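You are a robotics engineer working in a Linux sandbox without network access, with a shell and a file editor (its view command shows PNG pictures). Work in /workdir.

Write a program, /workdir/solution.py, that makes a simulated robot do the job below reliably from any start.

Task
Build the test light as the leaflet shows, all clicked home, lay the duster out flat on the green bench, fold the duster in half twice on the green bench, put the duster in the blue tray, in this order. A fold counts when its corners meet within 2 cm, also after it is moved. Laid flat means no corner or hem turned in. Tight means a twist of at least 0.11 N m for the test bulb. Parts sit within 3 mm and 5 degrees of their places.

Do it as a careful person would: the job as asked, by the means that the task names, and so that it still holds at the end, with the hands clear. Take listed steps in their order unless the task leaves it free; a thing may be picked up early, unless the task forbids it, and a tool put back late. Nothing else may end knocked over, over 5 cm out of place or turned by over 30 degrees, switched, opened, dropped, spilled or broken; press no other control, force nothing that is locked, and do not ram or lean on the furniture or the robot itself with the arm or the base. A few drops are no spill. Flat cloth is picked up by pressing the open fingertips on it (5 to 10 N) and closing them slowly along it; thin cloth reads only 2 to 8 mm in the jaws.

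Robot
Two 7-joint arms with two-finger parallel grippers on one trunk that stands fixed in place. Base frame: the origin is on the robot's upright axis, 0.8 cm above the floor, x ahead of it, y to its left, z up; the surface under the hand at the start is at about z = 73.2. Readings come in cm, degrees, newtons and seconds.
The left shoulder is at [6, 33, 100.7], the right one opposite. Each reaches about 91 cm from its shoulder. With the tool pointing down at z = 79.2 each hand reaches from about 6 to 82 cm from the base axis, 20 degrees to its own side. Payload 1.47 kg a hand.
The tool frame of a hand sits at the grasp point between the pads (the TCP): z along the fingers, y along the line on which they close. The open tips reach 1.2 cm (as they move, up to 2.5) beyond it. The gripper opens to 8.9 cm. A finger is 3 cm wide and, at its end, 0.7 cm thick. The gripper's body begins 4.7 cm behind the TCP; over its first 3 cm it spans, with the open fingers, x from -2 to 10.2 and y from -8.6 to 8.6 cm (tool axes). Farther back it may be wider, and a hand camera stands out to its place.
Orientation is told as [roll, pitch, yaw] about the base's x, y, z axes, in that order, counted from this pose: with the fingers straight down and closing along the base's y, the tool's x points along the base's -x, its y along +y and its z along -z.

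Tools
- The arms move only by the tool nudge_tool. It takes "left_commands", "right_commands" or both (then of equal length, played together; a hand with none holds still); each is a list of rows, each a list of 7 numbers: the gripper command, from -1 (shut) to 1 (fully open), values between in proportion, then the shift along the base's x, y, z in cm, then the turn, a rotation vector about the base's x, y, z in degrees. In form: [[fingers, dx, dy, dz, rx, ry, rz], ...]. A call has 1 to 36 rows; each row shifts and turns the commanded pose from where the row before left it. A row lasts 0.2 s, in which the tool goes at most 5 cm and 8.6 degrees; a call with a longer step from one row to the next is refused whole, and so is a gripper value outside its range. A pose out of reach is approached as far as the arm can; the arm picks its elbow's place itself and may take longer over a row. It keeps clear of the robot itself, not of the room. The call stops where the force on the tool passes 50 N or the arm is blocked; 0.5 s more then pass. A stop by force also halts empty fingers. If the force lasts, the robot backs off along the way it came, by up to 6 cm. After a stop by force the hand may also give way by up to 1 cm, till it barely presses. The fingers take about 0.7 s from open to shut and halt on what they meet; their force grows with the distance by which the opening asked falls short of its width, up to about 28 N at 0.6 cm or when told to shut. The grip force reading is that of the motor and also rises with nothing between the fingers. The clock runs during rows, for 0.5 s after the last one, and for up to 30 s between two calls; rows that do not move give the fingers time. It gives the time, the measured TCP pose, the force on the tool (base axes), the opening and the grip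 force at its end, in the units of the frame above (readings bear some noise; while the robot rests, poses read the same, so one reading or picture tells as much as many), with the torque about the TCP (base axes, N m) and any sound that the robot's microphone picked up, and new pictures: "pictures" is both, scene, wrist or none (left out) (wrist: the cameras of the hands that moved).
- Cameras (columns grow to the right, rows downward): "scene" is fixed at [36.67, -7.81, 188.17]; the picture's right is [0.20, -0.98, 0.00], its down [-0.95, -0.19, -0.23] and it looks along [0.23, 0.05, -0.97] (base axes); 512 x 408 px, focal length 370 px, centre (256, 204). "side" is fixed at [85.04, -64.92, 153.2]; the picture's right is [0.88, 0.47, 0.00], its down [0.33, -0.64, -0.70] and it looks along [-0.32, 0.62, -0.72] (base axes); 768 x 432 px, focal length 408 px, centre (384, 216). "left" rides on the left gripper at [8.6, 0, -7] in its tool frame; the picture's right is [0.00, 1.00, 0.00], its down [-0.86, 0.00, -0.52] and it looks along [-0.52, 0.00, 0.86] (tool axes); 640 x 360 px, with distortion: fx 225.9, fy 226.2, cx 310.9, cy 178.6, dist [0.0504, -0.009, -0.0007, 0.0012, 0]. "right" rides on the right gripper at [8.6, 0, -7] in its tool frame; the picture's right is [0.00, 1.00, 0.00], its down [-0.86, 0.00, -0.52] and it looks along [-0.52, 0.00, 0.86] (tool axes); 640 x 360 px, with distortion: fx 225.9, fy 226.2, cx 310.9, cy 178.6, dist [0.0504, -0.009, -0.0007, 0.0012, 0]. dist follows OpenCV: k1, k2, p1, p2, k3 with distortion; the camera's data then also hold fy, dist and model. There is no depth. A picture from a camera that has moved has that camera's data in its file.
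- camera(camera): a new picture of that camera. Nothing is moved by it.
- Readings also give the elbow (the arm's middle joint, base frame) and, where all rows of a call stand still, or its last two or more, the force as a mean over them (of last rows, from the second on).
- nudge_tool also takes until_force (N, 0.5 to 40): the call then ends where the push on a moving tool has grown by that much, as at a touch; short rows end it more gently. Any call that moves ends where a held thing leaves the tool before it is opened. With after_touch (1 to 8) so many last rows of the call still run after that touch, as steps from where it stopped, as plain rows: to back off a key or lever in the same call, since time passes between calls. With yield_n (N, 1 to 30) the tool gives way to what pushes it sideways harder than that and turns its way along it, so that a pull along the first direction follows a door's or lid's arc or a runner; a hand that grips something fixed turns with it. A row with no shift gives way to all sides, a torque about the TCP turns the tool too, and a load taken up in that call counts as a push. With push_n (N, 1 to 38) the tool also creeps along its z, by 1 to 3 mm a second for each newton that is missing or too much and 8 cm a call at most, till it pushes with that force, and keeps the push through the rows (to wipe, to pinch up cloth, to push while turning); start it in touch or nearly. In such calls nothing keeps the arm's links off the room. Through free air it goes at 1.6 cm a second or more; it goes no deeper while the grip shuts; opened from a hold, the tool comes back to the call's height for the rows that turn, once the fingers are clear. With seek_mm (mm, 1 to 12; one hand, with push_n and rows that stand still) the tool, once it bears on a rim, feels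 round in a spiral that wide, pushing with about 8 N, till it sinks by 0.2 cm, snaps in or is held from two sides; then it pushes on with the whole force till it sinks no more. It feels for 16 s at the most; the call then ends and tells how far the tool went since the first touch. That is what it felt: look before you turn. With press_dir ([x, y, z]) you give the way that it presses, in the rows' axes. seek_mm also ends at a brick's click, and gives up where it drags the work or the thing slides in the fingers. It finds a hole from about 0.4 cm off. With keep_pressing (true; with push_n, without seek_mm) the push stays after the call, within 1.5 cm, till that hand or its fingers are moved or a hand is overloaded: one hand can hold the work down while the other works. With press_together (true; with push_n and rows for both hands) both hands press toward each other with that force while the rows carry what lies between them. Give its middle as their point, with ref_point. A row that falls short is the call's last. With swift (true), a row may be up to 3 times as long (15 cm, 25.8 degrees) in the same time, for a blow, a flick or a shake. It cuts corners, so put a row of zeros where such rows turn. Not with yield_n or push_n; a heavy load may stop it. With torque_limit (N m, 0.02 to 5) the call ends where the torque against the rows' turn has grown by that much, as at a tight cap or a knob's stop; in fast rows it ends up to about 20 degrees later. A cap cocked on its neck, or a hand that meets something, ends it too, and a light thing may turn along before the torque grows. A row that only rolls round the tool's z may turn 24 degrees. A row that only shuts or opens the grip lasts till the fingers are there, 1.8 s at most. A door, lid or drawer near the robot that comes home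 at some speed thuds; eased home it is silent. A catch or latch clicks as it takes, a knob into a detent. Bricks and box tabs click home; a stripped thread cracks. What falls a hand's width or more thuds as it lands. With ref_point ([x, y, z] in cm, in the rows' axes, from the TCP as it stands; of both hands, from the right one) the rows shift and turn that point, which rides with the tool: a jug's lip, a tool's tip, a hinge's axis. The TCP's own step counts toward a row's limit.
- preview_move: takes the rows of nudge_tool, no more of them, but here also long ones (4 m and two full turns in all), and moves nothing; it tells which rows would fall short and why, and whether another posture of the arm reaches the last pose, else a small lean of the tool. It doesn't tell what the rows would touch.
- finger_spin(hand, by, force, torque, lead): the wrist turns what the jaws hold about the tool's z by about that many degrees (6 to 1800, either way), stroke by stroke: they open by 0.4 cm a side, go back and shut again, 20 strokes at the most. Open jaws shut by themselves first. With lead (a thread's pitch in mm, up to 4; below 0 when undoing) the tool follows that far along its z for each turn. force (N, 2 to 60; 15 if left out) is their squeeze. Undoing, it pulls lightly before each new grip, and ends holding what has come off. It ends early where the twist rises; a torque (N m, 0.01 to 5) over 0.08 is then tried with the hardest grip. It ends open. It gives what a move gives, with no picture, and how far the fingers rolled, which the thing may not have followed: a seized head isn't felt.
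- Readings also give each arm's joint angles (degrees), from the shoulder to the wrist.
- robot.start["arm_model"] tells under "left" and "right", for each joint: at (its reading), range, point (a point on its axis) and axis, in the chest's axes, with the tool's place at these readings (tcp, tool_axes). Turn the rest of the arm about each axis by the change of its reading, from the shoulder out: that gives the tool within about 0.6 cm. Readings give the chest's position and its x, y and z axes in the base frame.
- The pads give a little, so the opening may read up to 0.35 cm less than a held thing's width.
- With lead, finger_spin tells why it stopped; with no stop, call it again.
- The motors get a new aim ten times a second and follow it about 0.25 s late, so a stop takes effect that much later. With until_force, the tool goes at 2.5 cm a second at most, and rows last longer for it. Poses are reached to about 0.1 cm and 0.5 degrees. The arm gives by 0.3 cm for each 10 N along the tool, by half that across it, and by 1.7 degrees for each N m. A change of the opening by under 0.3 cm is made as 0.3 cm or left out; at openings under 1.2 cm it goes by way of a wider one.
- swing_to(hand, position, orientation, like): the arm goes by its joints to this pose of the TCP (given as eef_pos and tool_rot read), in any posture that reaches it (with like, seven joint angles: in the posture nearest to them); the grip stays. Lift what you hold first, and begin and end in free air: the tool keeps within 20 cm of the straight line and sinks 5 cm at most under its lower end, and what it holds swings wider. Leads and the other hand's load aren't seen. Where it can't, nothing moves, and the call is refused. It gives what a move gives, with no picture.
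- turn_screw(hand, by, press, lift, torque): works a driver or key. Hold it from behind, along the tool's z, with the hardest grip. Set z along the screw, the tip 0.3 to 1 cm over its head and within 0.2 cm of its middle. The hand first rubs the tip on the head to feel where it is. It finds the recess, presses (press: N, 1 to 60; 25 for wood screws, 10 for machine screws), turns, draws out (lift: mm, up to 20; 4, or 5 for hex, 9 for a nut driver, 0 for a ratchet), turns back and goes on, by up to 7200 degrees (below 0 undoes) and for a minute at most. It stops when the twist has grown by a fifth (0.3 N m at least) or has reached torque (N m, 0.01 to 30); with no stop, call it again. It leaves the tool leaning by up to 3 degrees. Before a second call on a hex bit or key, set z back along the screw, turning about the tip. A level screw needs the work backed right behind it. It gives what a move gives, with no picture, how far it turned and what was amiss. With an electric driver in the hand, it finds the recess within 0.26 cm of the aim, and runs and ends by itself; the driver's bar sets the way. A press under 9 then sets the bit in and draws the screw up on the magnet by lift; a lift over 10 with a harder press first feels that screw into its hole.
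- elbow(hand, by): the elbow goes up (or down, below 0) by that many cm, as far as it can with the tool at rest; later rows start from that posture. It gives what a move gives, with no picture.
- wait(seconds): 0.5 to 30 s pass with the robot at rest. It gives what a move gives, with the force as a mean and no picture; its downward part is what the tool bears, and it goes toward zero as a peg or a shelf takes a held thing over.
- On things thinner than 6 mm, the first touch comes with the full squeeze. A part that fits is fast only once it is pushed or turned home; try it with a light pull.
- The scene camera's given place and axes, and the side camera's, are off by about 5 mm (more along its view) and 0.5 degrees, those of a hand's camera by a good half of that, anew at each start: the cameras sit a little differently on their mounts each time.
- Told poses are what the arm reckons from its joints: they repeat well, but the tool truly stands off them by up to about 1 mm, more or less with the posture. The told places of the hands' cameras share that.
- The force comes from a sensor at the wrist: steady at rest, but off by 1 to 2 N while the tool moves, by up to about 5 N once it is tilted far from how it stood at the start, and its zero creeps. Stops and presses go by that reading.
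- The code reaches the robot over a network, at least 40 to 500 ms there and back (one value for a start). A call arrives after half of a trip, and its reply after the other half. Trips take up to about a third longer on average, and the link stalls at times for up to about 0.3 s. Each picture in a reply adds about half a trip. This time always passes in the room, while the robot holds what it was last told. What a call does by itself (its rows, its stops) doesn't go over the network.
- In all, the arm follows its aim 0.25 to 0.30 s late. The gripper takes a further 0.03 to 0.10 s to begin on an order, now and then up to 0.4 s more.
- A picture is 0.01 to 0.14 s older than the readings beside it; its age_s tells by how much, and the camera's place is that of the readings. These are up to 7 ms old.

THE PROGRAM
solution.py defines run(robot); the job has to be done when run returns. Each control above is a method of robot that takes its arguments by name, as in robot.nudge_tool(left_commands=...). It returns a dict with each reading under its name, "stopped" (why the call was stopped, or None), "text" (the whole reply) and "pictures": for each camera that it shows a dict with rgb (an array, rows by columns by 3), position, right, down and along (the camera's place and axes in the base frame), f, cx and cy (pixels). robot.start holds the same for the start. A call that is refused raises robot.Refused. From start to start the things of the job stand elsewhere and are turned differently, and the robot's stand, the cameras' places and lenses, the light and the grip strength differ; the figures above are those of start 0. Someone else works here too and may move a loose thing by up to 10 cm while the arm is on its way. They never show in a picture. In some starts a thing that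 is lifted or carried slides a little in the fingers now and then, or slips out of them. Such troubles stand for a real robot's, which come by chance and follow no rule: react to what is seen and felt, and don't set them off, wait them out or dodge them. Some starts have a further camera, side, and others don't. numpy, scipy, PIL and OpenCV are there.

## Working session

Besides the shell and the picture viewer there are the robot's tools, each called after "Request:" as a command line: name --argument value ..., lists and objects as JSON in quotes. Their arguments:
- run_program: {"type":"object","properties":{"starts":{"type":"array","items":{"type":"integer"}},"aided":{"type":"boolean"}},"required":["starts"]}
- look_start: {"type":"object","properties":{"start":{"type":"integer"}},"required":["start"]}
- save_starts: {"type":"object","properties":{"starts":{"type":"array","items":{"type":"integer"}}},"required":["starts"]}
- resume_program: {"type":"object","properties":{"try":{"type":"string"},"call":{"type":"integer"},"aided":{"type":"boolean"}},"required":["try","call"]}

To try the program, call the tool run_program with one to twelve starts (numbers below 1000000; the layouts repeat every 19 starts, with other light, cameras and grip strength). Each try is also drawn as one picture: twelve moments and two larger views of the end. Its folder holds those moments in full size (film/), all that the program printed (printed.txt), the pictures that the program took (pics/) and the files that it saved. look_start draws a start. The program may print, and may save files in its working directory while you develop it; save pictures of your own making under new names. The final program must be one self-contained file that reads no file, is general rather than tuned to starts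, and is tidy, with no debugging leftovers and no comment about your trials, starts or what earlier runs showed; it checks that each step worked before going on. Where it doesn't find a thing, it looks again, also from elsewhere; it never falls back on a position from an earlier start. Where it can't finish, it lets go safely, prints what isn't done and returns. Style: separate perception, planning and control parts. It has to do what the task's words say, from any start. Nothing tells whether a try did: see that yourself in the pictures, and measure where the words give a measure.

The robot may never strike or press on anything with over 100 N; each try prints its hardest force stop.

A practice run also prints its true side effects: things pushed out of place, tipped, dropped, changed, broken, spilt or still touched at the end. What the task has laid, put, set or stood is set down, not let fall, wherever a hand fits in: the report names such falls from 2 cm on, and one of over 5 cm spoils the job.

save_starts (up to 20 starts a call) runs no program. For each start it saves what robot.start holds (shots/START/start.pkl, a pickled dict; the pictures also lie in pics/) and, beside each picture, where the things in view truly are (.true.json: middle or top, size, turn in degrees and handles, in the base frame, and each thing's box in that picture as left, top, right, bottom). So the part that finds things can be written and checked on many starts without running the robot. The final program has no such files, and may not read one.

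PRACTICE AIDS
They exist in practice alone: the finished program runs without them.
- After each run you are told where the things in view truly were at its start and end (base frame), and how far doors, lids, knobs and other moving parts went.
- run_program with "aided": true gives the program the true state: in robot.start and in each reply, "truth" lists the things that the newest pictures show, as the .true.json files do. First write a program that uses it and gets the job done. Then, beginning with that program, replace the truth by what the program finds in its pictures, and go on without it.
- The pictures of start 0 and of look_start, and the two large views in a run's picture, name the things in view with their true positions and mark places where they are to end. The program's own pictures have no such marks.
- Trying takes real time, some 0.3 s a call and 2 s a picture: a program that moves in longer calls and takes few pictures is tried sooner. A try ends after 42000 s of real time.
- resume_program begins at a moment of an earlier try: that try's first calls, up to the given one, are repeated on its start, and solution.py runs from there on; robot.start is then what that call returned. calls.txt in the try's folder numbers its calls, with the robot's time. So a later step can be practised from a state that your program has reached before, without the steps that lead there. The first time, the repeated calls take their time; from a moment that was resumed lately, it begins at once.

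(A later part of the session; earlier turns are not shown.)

View /workdir/view/a.png

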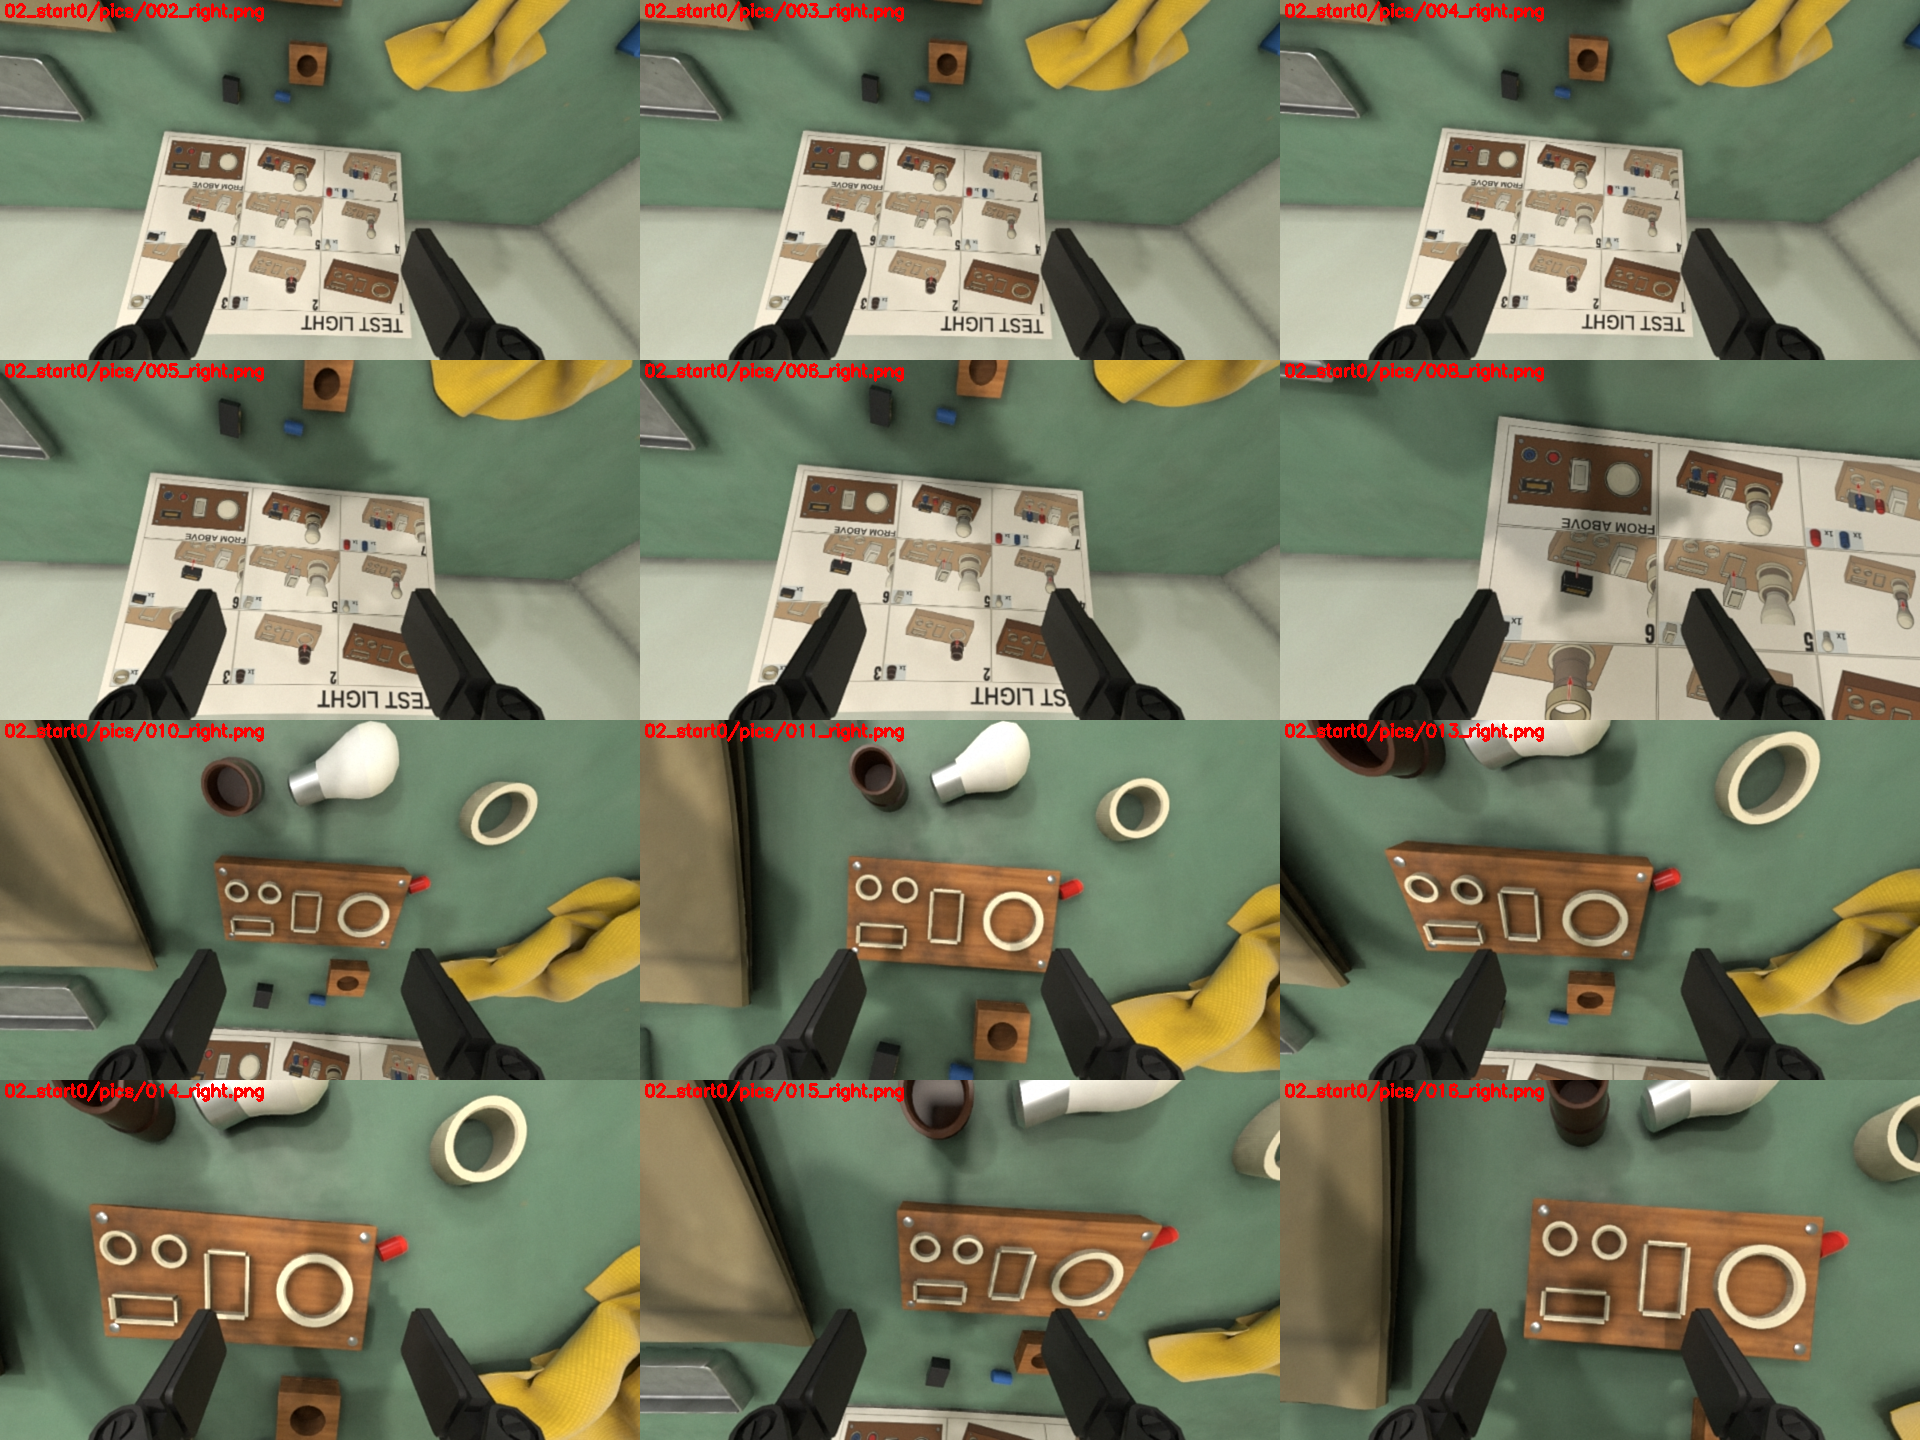

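View /workdir/view/b.png

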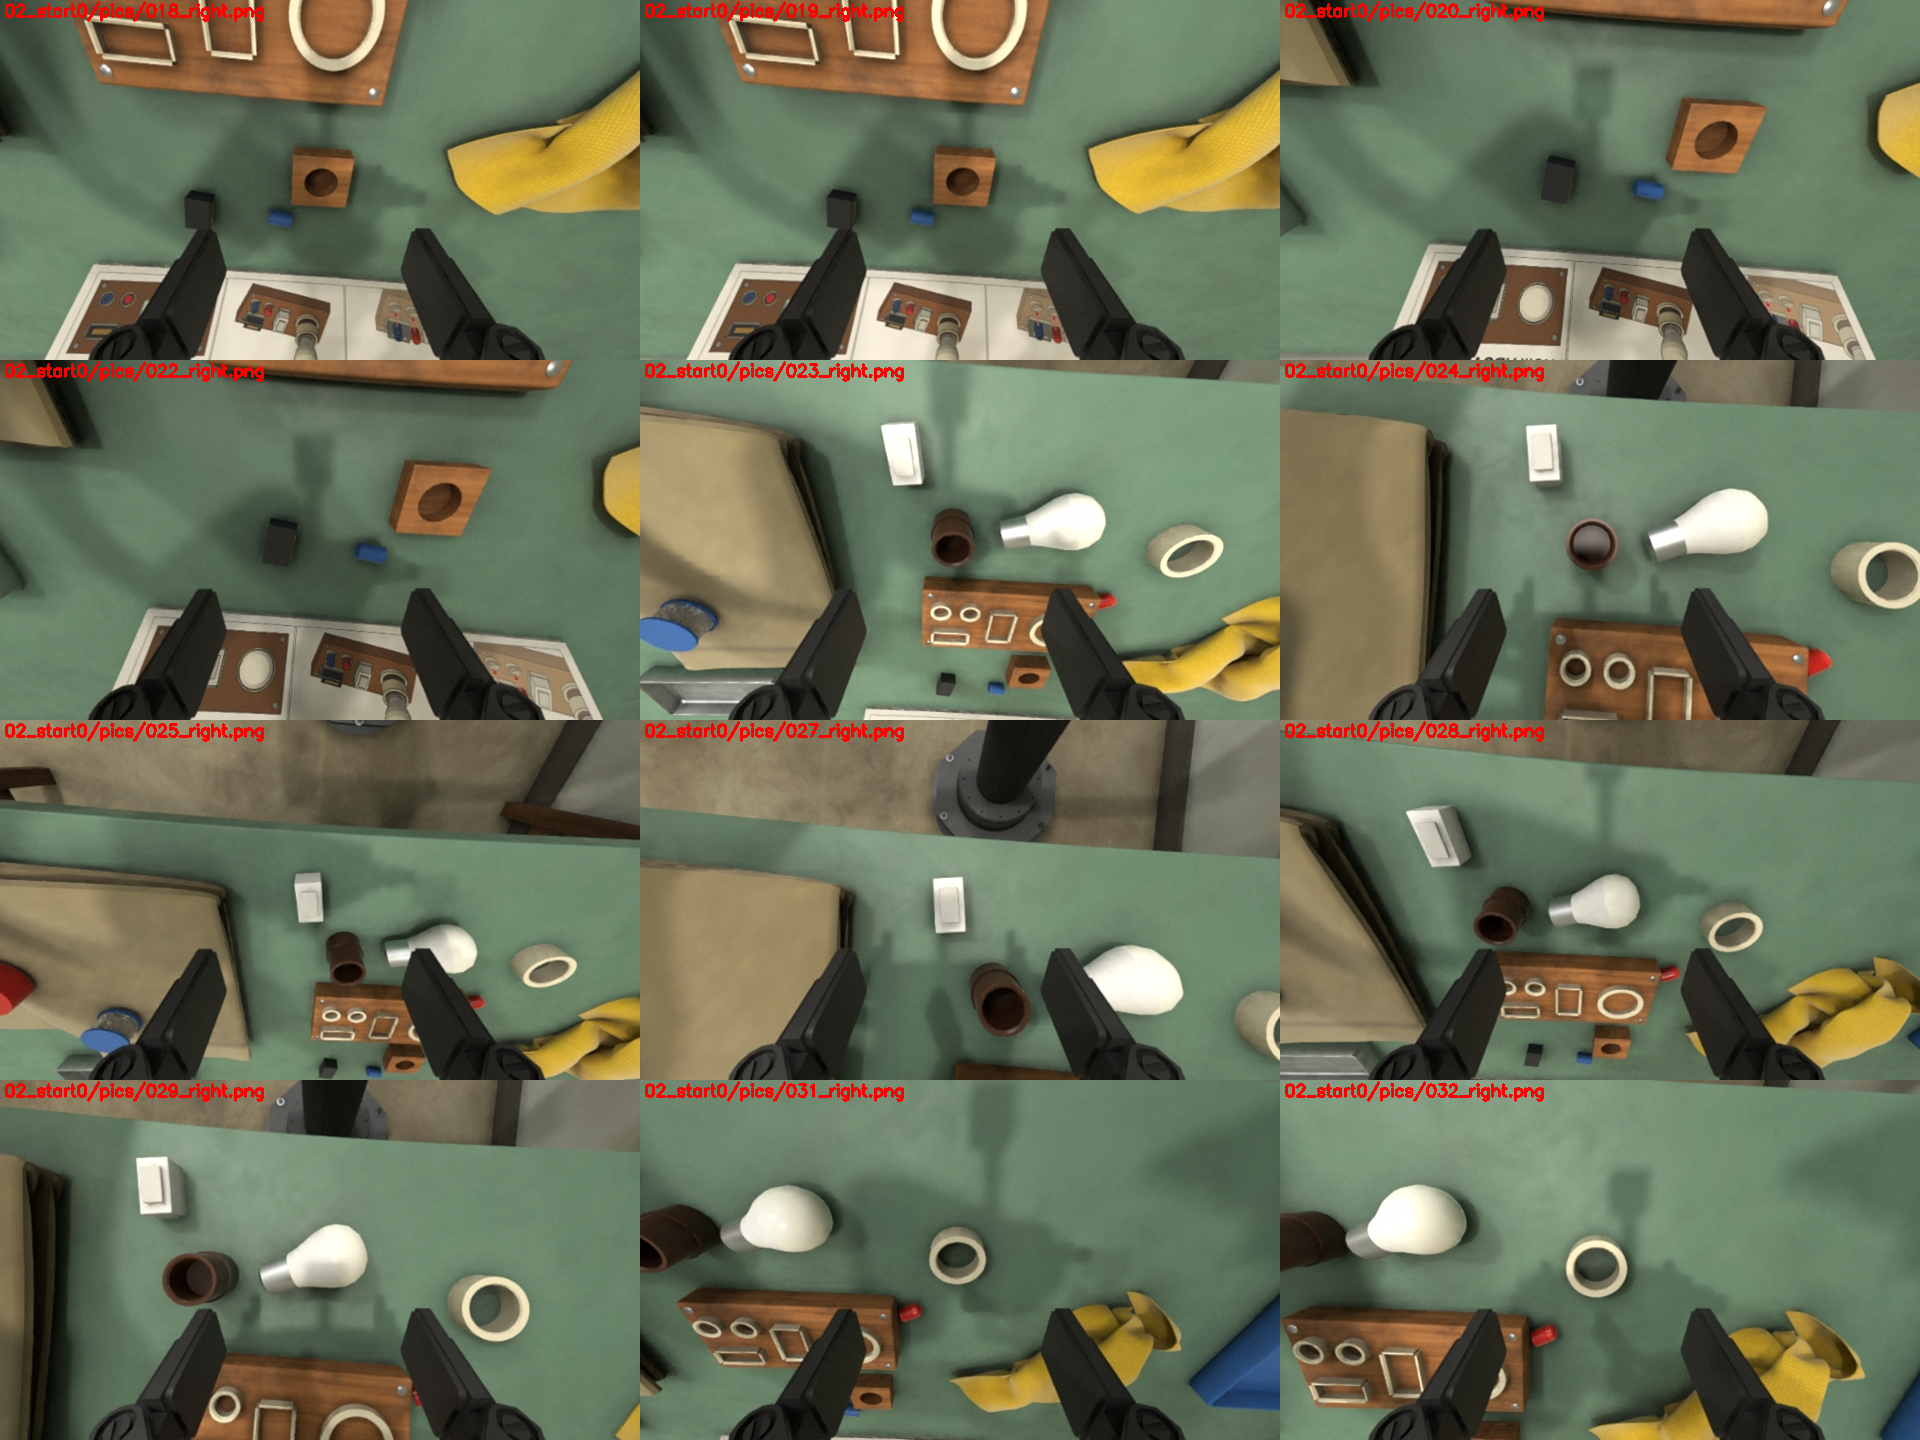

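```bash
cd /workdir && cat > dev/lay.py <<'E'
import json,glob,numpy as np
def truth(i):
    T={}
    for f in glob.glob(f'/workdir/shots/{i}/pics/*.true.json'):
        for t in json.load(open(f))['things']:
            if t['name']=='blue tray' and 'top' not in t: continue
            T[t['name']]=t
    return T
def dirv(a): return np.array([np.cos(np.radians(a)),np.sin(np.radians(a))])
def frame(T):
    b=T['green bench']; return np.array(b['top'][:2]),dirv(b['yaw']+90),dirv(b['yaw']+180),b['top'][2]
if __name__=='__main__':
    np.set_printoptions(precision=0,suppress=True,linewidth=200)
    for i in range(19):
        T=truth(i); o,u,v,z=frame(T); M=np.array([u,v])
        f=lambda p:M@(np.array(p[:2])-o)
        R=f([6,-33]); L=f([6,33])
        d=lambda S,p:int(round(np.linalg.norm(S-np.array(p))))
        print(i,'yaw',T['green bench']['yaw']+90,'Rsh',R,'Lsh',L,'tray',f(T['blue tray']['top']),T['blue tray']['yaw']-T['green bench']['yaw'],'dust',f(T['duster']['centre']),'R:',[d(R,p) for p in [(-31,31),(-5,31),(-31,57),(-12.5,24),(-12,13)]],'L:',[d(L,p) for p in [(-31,57),(-5,57),(-5,31),(-12.5,24),(-12,13)]])
E
python dev/lay.py
```

```text
0 yaw -4.0 Rsh [-63. -10.] Lsh [-68.  56.] tray [-15.  74.] 0.0 dust [-9. 47.] R: [52, 71, 74, 61, 56] L: [37, 63, 68, 64, 70]
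1 yaw 4.0 Rsh [-58. -33.] Lsh [-53.  33.] tray [-15.  74.] 0.0 dust [-17.  51.] R: [70, 83, 94, 73, 65] L: [33, 54, 48, 42, 46]
2 yaw -3.0 Rsh [-55. -14.] Lsh [-59.  52.] tray [-15.  74.] 0.0 dust [-8. 45.] R: [51, 68, 75, 57, 51] L: [28, 54, 58, 54, 61]
3 yaw -7.0 Rsh [-73. -14.] Lsh [-81.  52.] tray [-15.  74.] 0.0 dust [-19.  48.] R: [61, 81, 82, 71, 67] L: [50, 76, 79, 74, 79]
4 yaw -3.0 Rsh [-58.  -3.] Lsh [-61.  63.] tray [-16.  73.] 0.0 dust [-10.  50.] R: [43, 62, 65, 52, 48] L: [31, 56, 65, 62, 70]
5 yaw -4.0 Rsh [-50.  -9.] Lsh [-55.  57.] tray [-16.  73.] 0.0 dust [-15.  45.] R: [45, 60, 69, 50, 44] L: [24, 50, 56, 53, 61]
6 yaw 3.0 Rsh [-62.  -2.] Lsh [-59.  64.] tray [-15.  74.] 0.0 dust [-13.  47.] R: [46, 66, 67, 56, 52] L: [28, 54, 63, 61, 69]
7 yaw 11.0 Rsh [-62.   5.] Lsh [-49.  70.] tray [-15.  74.] 0.0 dust [-13.  49.] R: [40, 62, 60, 53, 50] L: [22, 46, 59, 58, 68]
8 yaw 2.0 Rsh [-61.  -8.] Lsh [-59.  58.] tray [-16.  73.] 0.0 dust [-14.  38.] R: [49, 68, 71, 58, 53] L: [28, 54, 60, 58, 65]
9 yaw -14.0 Rsh [-54. -20.] Lsh [-70.  44.] tray [-15.  73.] 0.0 dust [-14.  47.] R: [56, 71, 81, 61, 54] L: [41, 66, 66, 61, 66]
10 yaw -8.0 Rsh [-58. -12.] Lsh [-67.  54.] tray [-14.  74.] 0.0 dust [-17.  48.] R: [51, 68, 74, 58, 52] L: [36, 62, 66, 62, 69]
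11 yaw -11.0 Rsh [-53.  -7.] Lsh [-66.  57.] tray [-15.  74.] 0.0 dust [-12.  51.] R: [44, 62, 68, 51, 46] L: [35, 61, 66, 63, 70]
12 yaw 11.0 Rsh [-63.   5.] Lsh [-51.  70.] tray [-15.  73.] 0.0 dust [-8. 44.] R: [42, 64, 61, 54, 52] L: [23, 47, 60, 59, 69]
13 yaw 5.0 Rsh [-67. -11.] Lsh [-61.  55.] tray [-14.  74.] 0.0 dust [-14.  49.] R: [55, 75, 77, 65, 60] L: [30, 56, 61, 58, 65]
14 yaw -4.0 Rsh [-60.   4.] Lsh [-65.  70.] tray [-15.  74.] 0.0 dust [-13.  48.] R: [39, 61, 60, 51, 49] L: [36, 61, 71, 70, 78]
15 yaw -7.0 Rsh [-62. -14.] Lsh [-70.  52.] tray [-15.  73.] 0.0 dust [-14.  39.] R: [54, 72, 77, 62, 56] L: [39, 65, 68, 64, 69]
16 yaw 12.0 Rsh [-66. -15.] Lsh [-52.  50.] tray [-15.  73.] 0.0 dust [-9. 47.] R: [57, 76, 80, 66, 60] L: [22, 48, 51, 47, 54]
17 yaw 0.0 Rsh [-66.  -3.] Lsh [-66.  63.] tray [-15.  74.] 0.0 dust [-14.  50.] R: [49, 70, 69, 60, 57] L: [36, 62, 69, 67, 74]
18 yaw -8.0 Rsh [-60.  -5.] Lsh [-70.  61.] tray [-15.  74.] 0.0 dust [-15.  50.] R: [46, 66, 68, 56, 51] L: [39, 65, 71, 68, 75]
```

```bash
cd /workdir && cat > /tmp/w.py <<'E'
import sys,pickle,cv2,json,numpy as np
sys.path.insert(0,'dev')
from lay import *
from mont import mont
def proj(c,P):
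    d=P-np.array(c['position']); z=np.maximum(d@np.array(c['along']),1e-3); x=d@np.array(c['right'])/z; y=d@np.array(c['down'])/z
    if 'dist' in c:
        k1,k2,p1,p2,k3=c['dist']; r=np.minimum(x*x+y*y,4); f=1+k1*r+k2*r*r
        x,y=x*f+2*p1*x*y+p2*(r+2*x*x),y*f+p1*(r+2*y*y)+2*p2*x*y
    return np.stack([c['cx']+c['f']*x,c['cy']+c.get('fy',c['f'])*y],-1)
ims=[]
for i in (0,7,12):
    d=pickle.load(open(f'shots/{i}/start.pkl','rb')); T=truth(i); o,u,v,z=frame(T)
    for cam,zz in (('left',-0.8),('left',z),('scene',z)):
        c=d['pictures'][cam]; k=4
        U,V=np.meshgrid(50-np.arange(130*k)/k,120-np.arange(130*k)/k,indexing='ij')
        P=np.concatenate([o+U[...,None]*u+V[...,None]*v,U[...,None]*0+zz],-1)
        uv=proj(c,P).astype(np.float32); im=cv2.remap(c['rgb'][...,::-1].copy(),uv[...,0],uv[...,1],cv2.INTER_CUBIC)
        for vv in (80,90,100,110): cv2.line(im,((120-vv)*k,0),((120-vv)*k,520),(0,0,255),1); cv2.putText(im,str(vv),((120-vv)*k,510),0,.4,(0,255,255))
        ims.append(im)
cv2.imwrite('view/a.png',mont(ims,3))
print(json.dumps(d['arm_model']['left'],default=lambda x:np.round(x,2).tolist()))
print([k for k in d])
E
python /tmp/w.py
```

```text
{"at": [29.59, -19.71, -8.28, 124.23, -2.88, 75.14, -157.5], "range": [[-175.0, 175.0], [-116.0, 118.0], [-175.0, 175.0], [-3.0, 181.0], [-175.0, 175.0], [-95.0, 178.0], [-175.0, 175.0]], "point": [[6.0, 33.0, 0.0], [6.0, 33.0, 0.0], [-2.59, 37.88, 27.58], [2.03, 36.12, 29.34], [34.6, 23.04, 28.14], [34.6, 23.04, 28.14], [41.65, 20.12, 18.46]], "axis": [[0.0, 0.0, -1.0], [0.4938, 0.8696, 0.0], [0.2932, -0.1665, -0.9414], [0.3708, 0.9275, -0.0486], [-0.8935, 0.3705, 0.2536], [0.383, 0.9237, 0.0], [-0.0027, 0.0011, 1.0]], "slides": [false, false, false, false, false, false, false], "tcp": [41.69, 20.1, 3.48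], "tool_axes": [[-1.0, 0.0003, -0.0027], [0.0003, 1.0, -0.0011], [0.0027, -0.0011, -1.0]]}
['stopped', 'text', 'clock', 'left_eef_pos', 'left_tool_rot', 'left_wrist_force', 'left_ft_torque', 'left_gripper_width', 'left_grasp_force', 'left_joint angles', 'left_elbow', 'right_eef_pos', 'right_tool_rot', 'right_wrist_force', 'right_ft_torque', 'right_gripper_width', 'right_grasp_force', 'right_joint angles', 'right_elbow', 'chest position', 'chest axes', 'pictures', 'arm_model']
```

View /workdir/view/a.png

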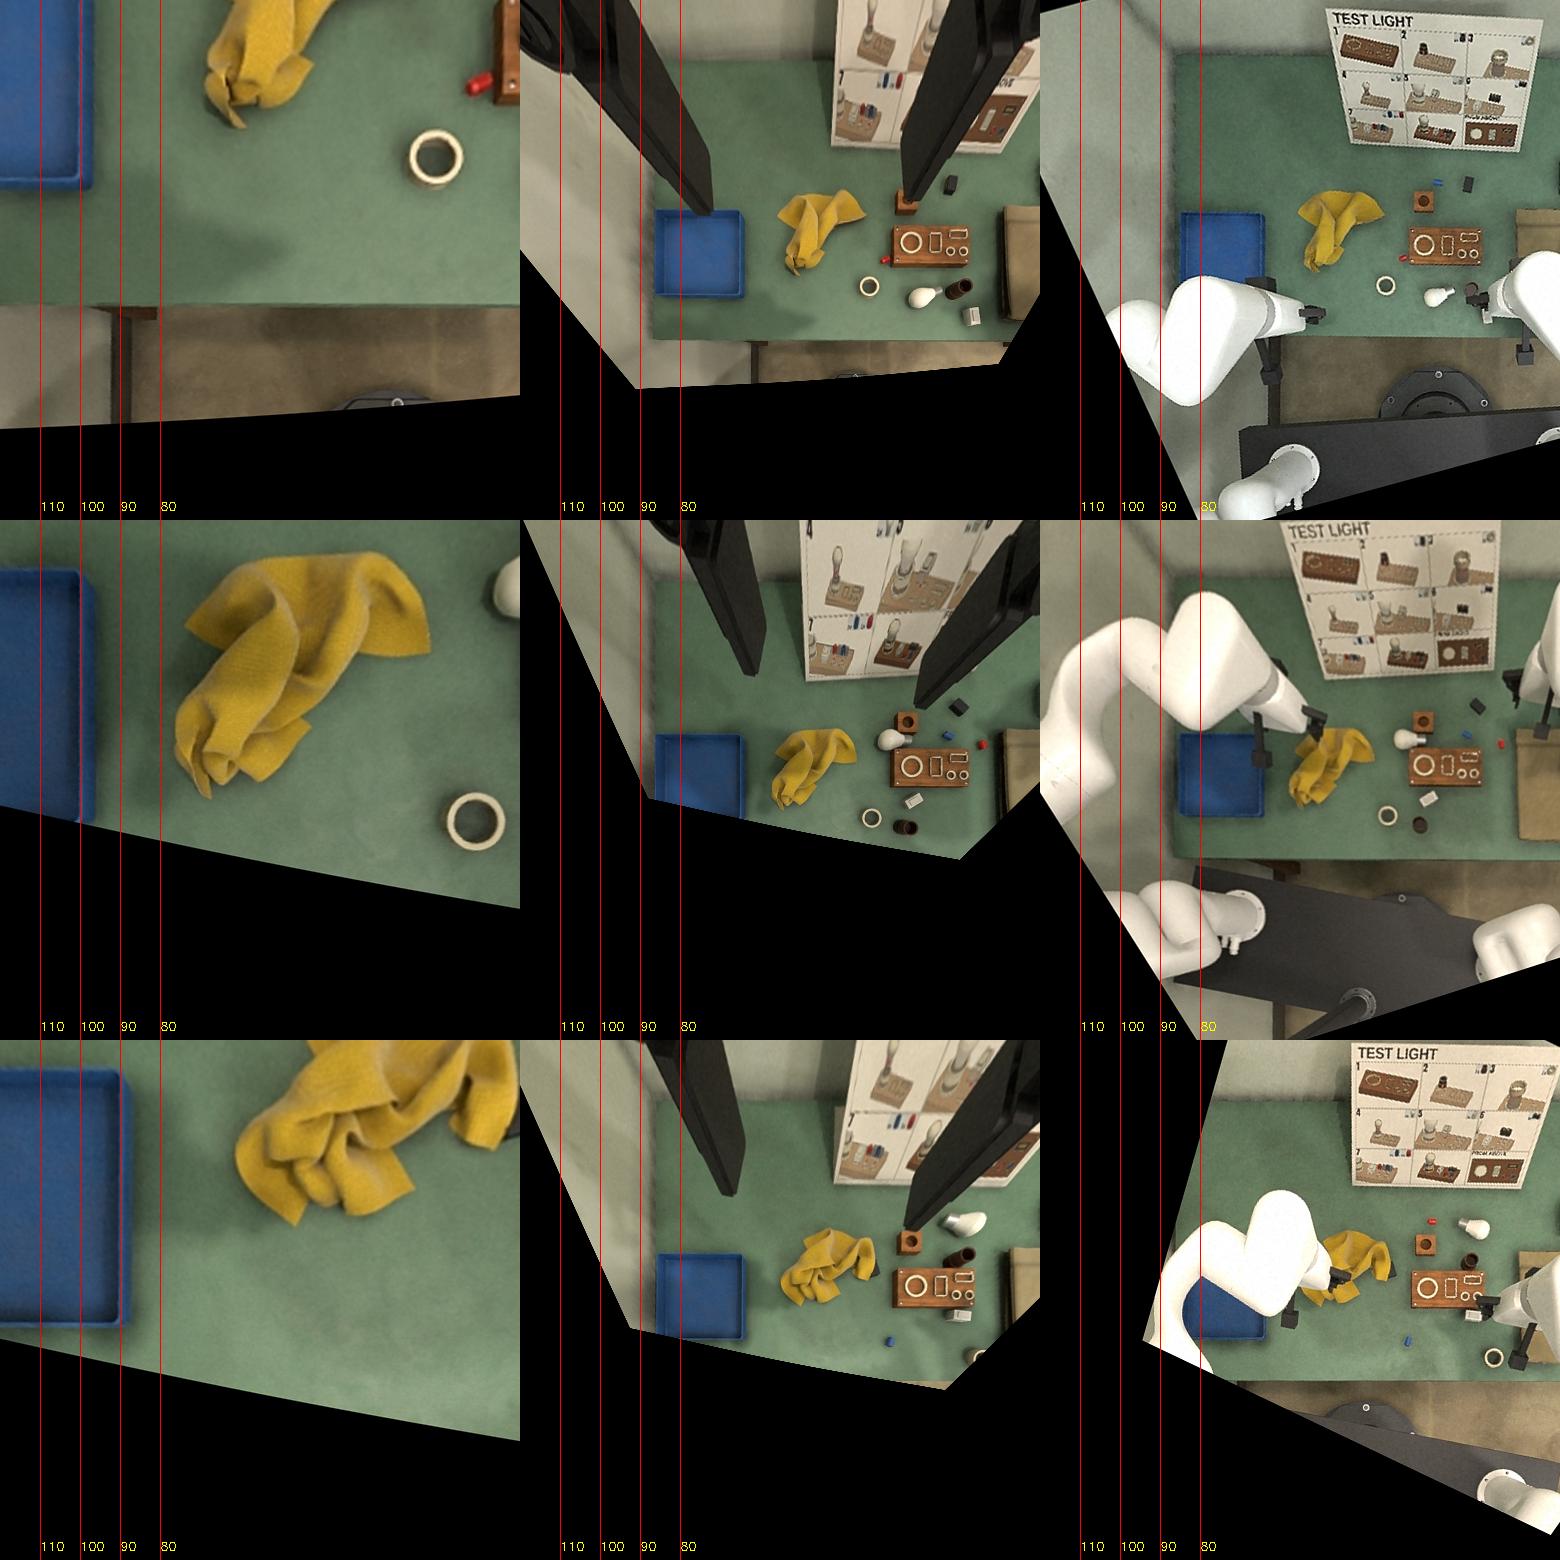

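```bash
cd /workdir; python dev/mont.py view/a.png 3 1 runs/003_start0/pics/{028,031,033}_left.png runs/003_start0/pics/{036,038,040}_right.png
```

```text
(no output)
```

View /workdir/view/a.png

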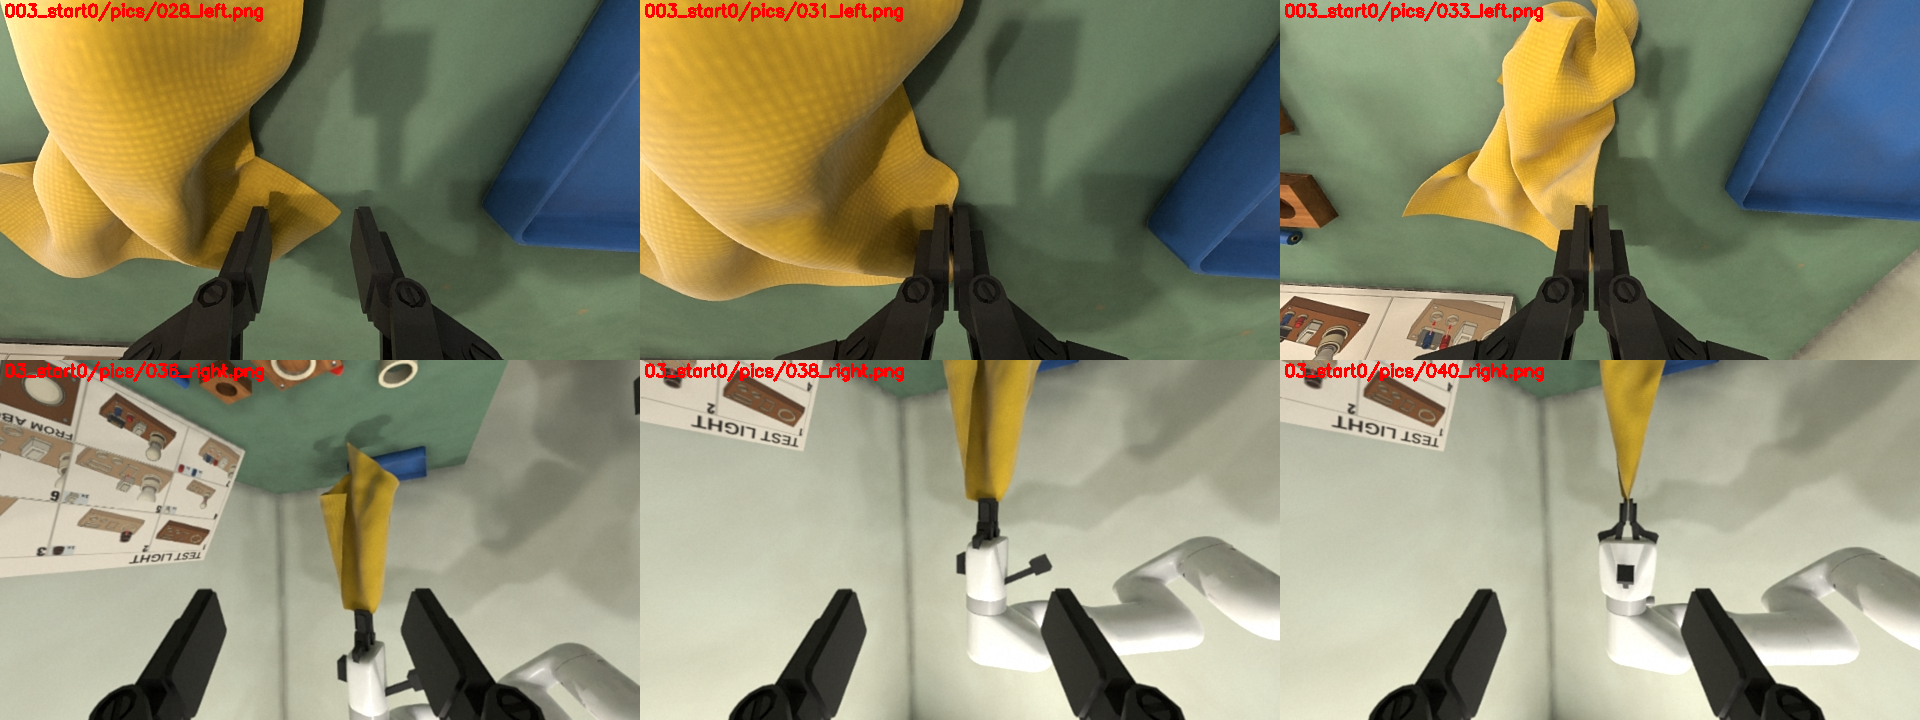

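```bash
cd /workdir && cat > dev/pic.py <<'E'
import json,cv2,numpy as np
def load(f):
    c=json.load(open(f.replace('.png','.json')))
    for k in ('position','right','down','along'): c[k]=np.array(c[k],float)
    c['rgb']=cv2.imread(f)[...,::-1].copy(); return c
def proj(c,P):
    d=P-np.array(c['position']); z=np.maximum(d@np.array(c['along']),1e-3); x=d@np.array(c['right'])/z; y=d@np.array(c['down'])/z
    if 'dist' in c:
        k1,k2,p1,p2,k3=c['dist']; r=np.minimum(x*x+y*y,4); f=1+k1*r+k2*r*r
        x,y=x*f+2*p1*x*y+p2*(r+2*x*x),y*f+p1*(r+2*y*y)+2*p2*x*y
    return np.stack([c['cx']+c['f']*x,c['cy']+c.get('fy',c['f'])*y],-1)
E
cat runs/002_start0/pics/016_right.json; cat > /tmp/w.py <<'E'
import sys
sys.path.insert(0,'dev')
from lay import *
from pic import *
from mont import mont
T=truth(0); o,u,v,z=frame(T); ims=[]
for n in ('016','014','013','015'):
    c=load(f'runs/002_start0/pics/{n}_right.png'); k=45
    U,V=np.meshgrid(-6.5-np.arange(12*k)/k,30-np.arange(21*k)/k,indexing='ij')
    P=np.concatenate([o+U[...,None]*u+V[...,None]*v,U[...,None]*0+z+2.5],-1)
    uv=proj(c,P).astype(np.float32); im=cv2.remap(c['rgb'][...,::-1].copy(),uv[...,0],uv[...,1],cv2.INTER_CUBIC)
    for vv in range(10,30): cv2.putText(im,str(vv),((30-vv)*k-8,12),0,.4,(0,255,255))
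    for uu in range(-18,-6):
        cv2.putText(im,str(uu),(0,int((-6.5-uu)*k)+4),0,.4,(0,255,255))
        for vv in range(10,30): cv2.circle(im,((30-vv)*k,int((-6.5-uu)*k)),1,(255,0,0),-1)
    ims.append(im)
cv2.imwrite('view/a.png',mont(ims,2))
E
python /tmp/w.py
```

```text
{"position": [57.3, -12.9, 90.03], "right": [-0.0002, 1.0, -0.0004], "down": [0.9995, 0.0003, 0.0313], "along": [0.0313, -0.0003, -0.9995], "f": 225.9, "cx": 310.9, "cy": 178.6, "fy": 226.2, "dist": [0.0504, -0.009, -0.0007, 0.0012, 0], "model": "radial", "age_s": 0.029}
```

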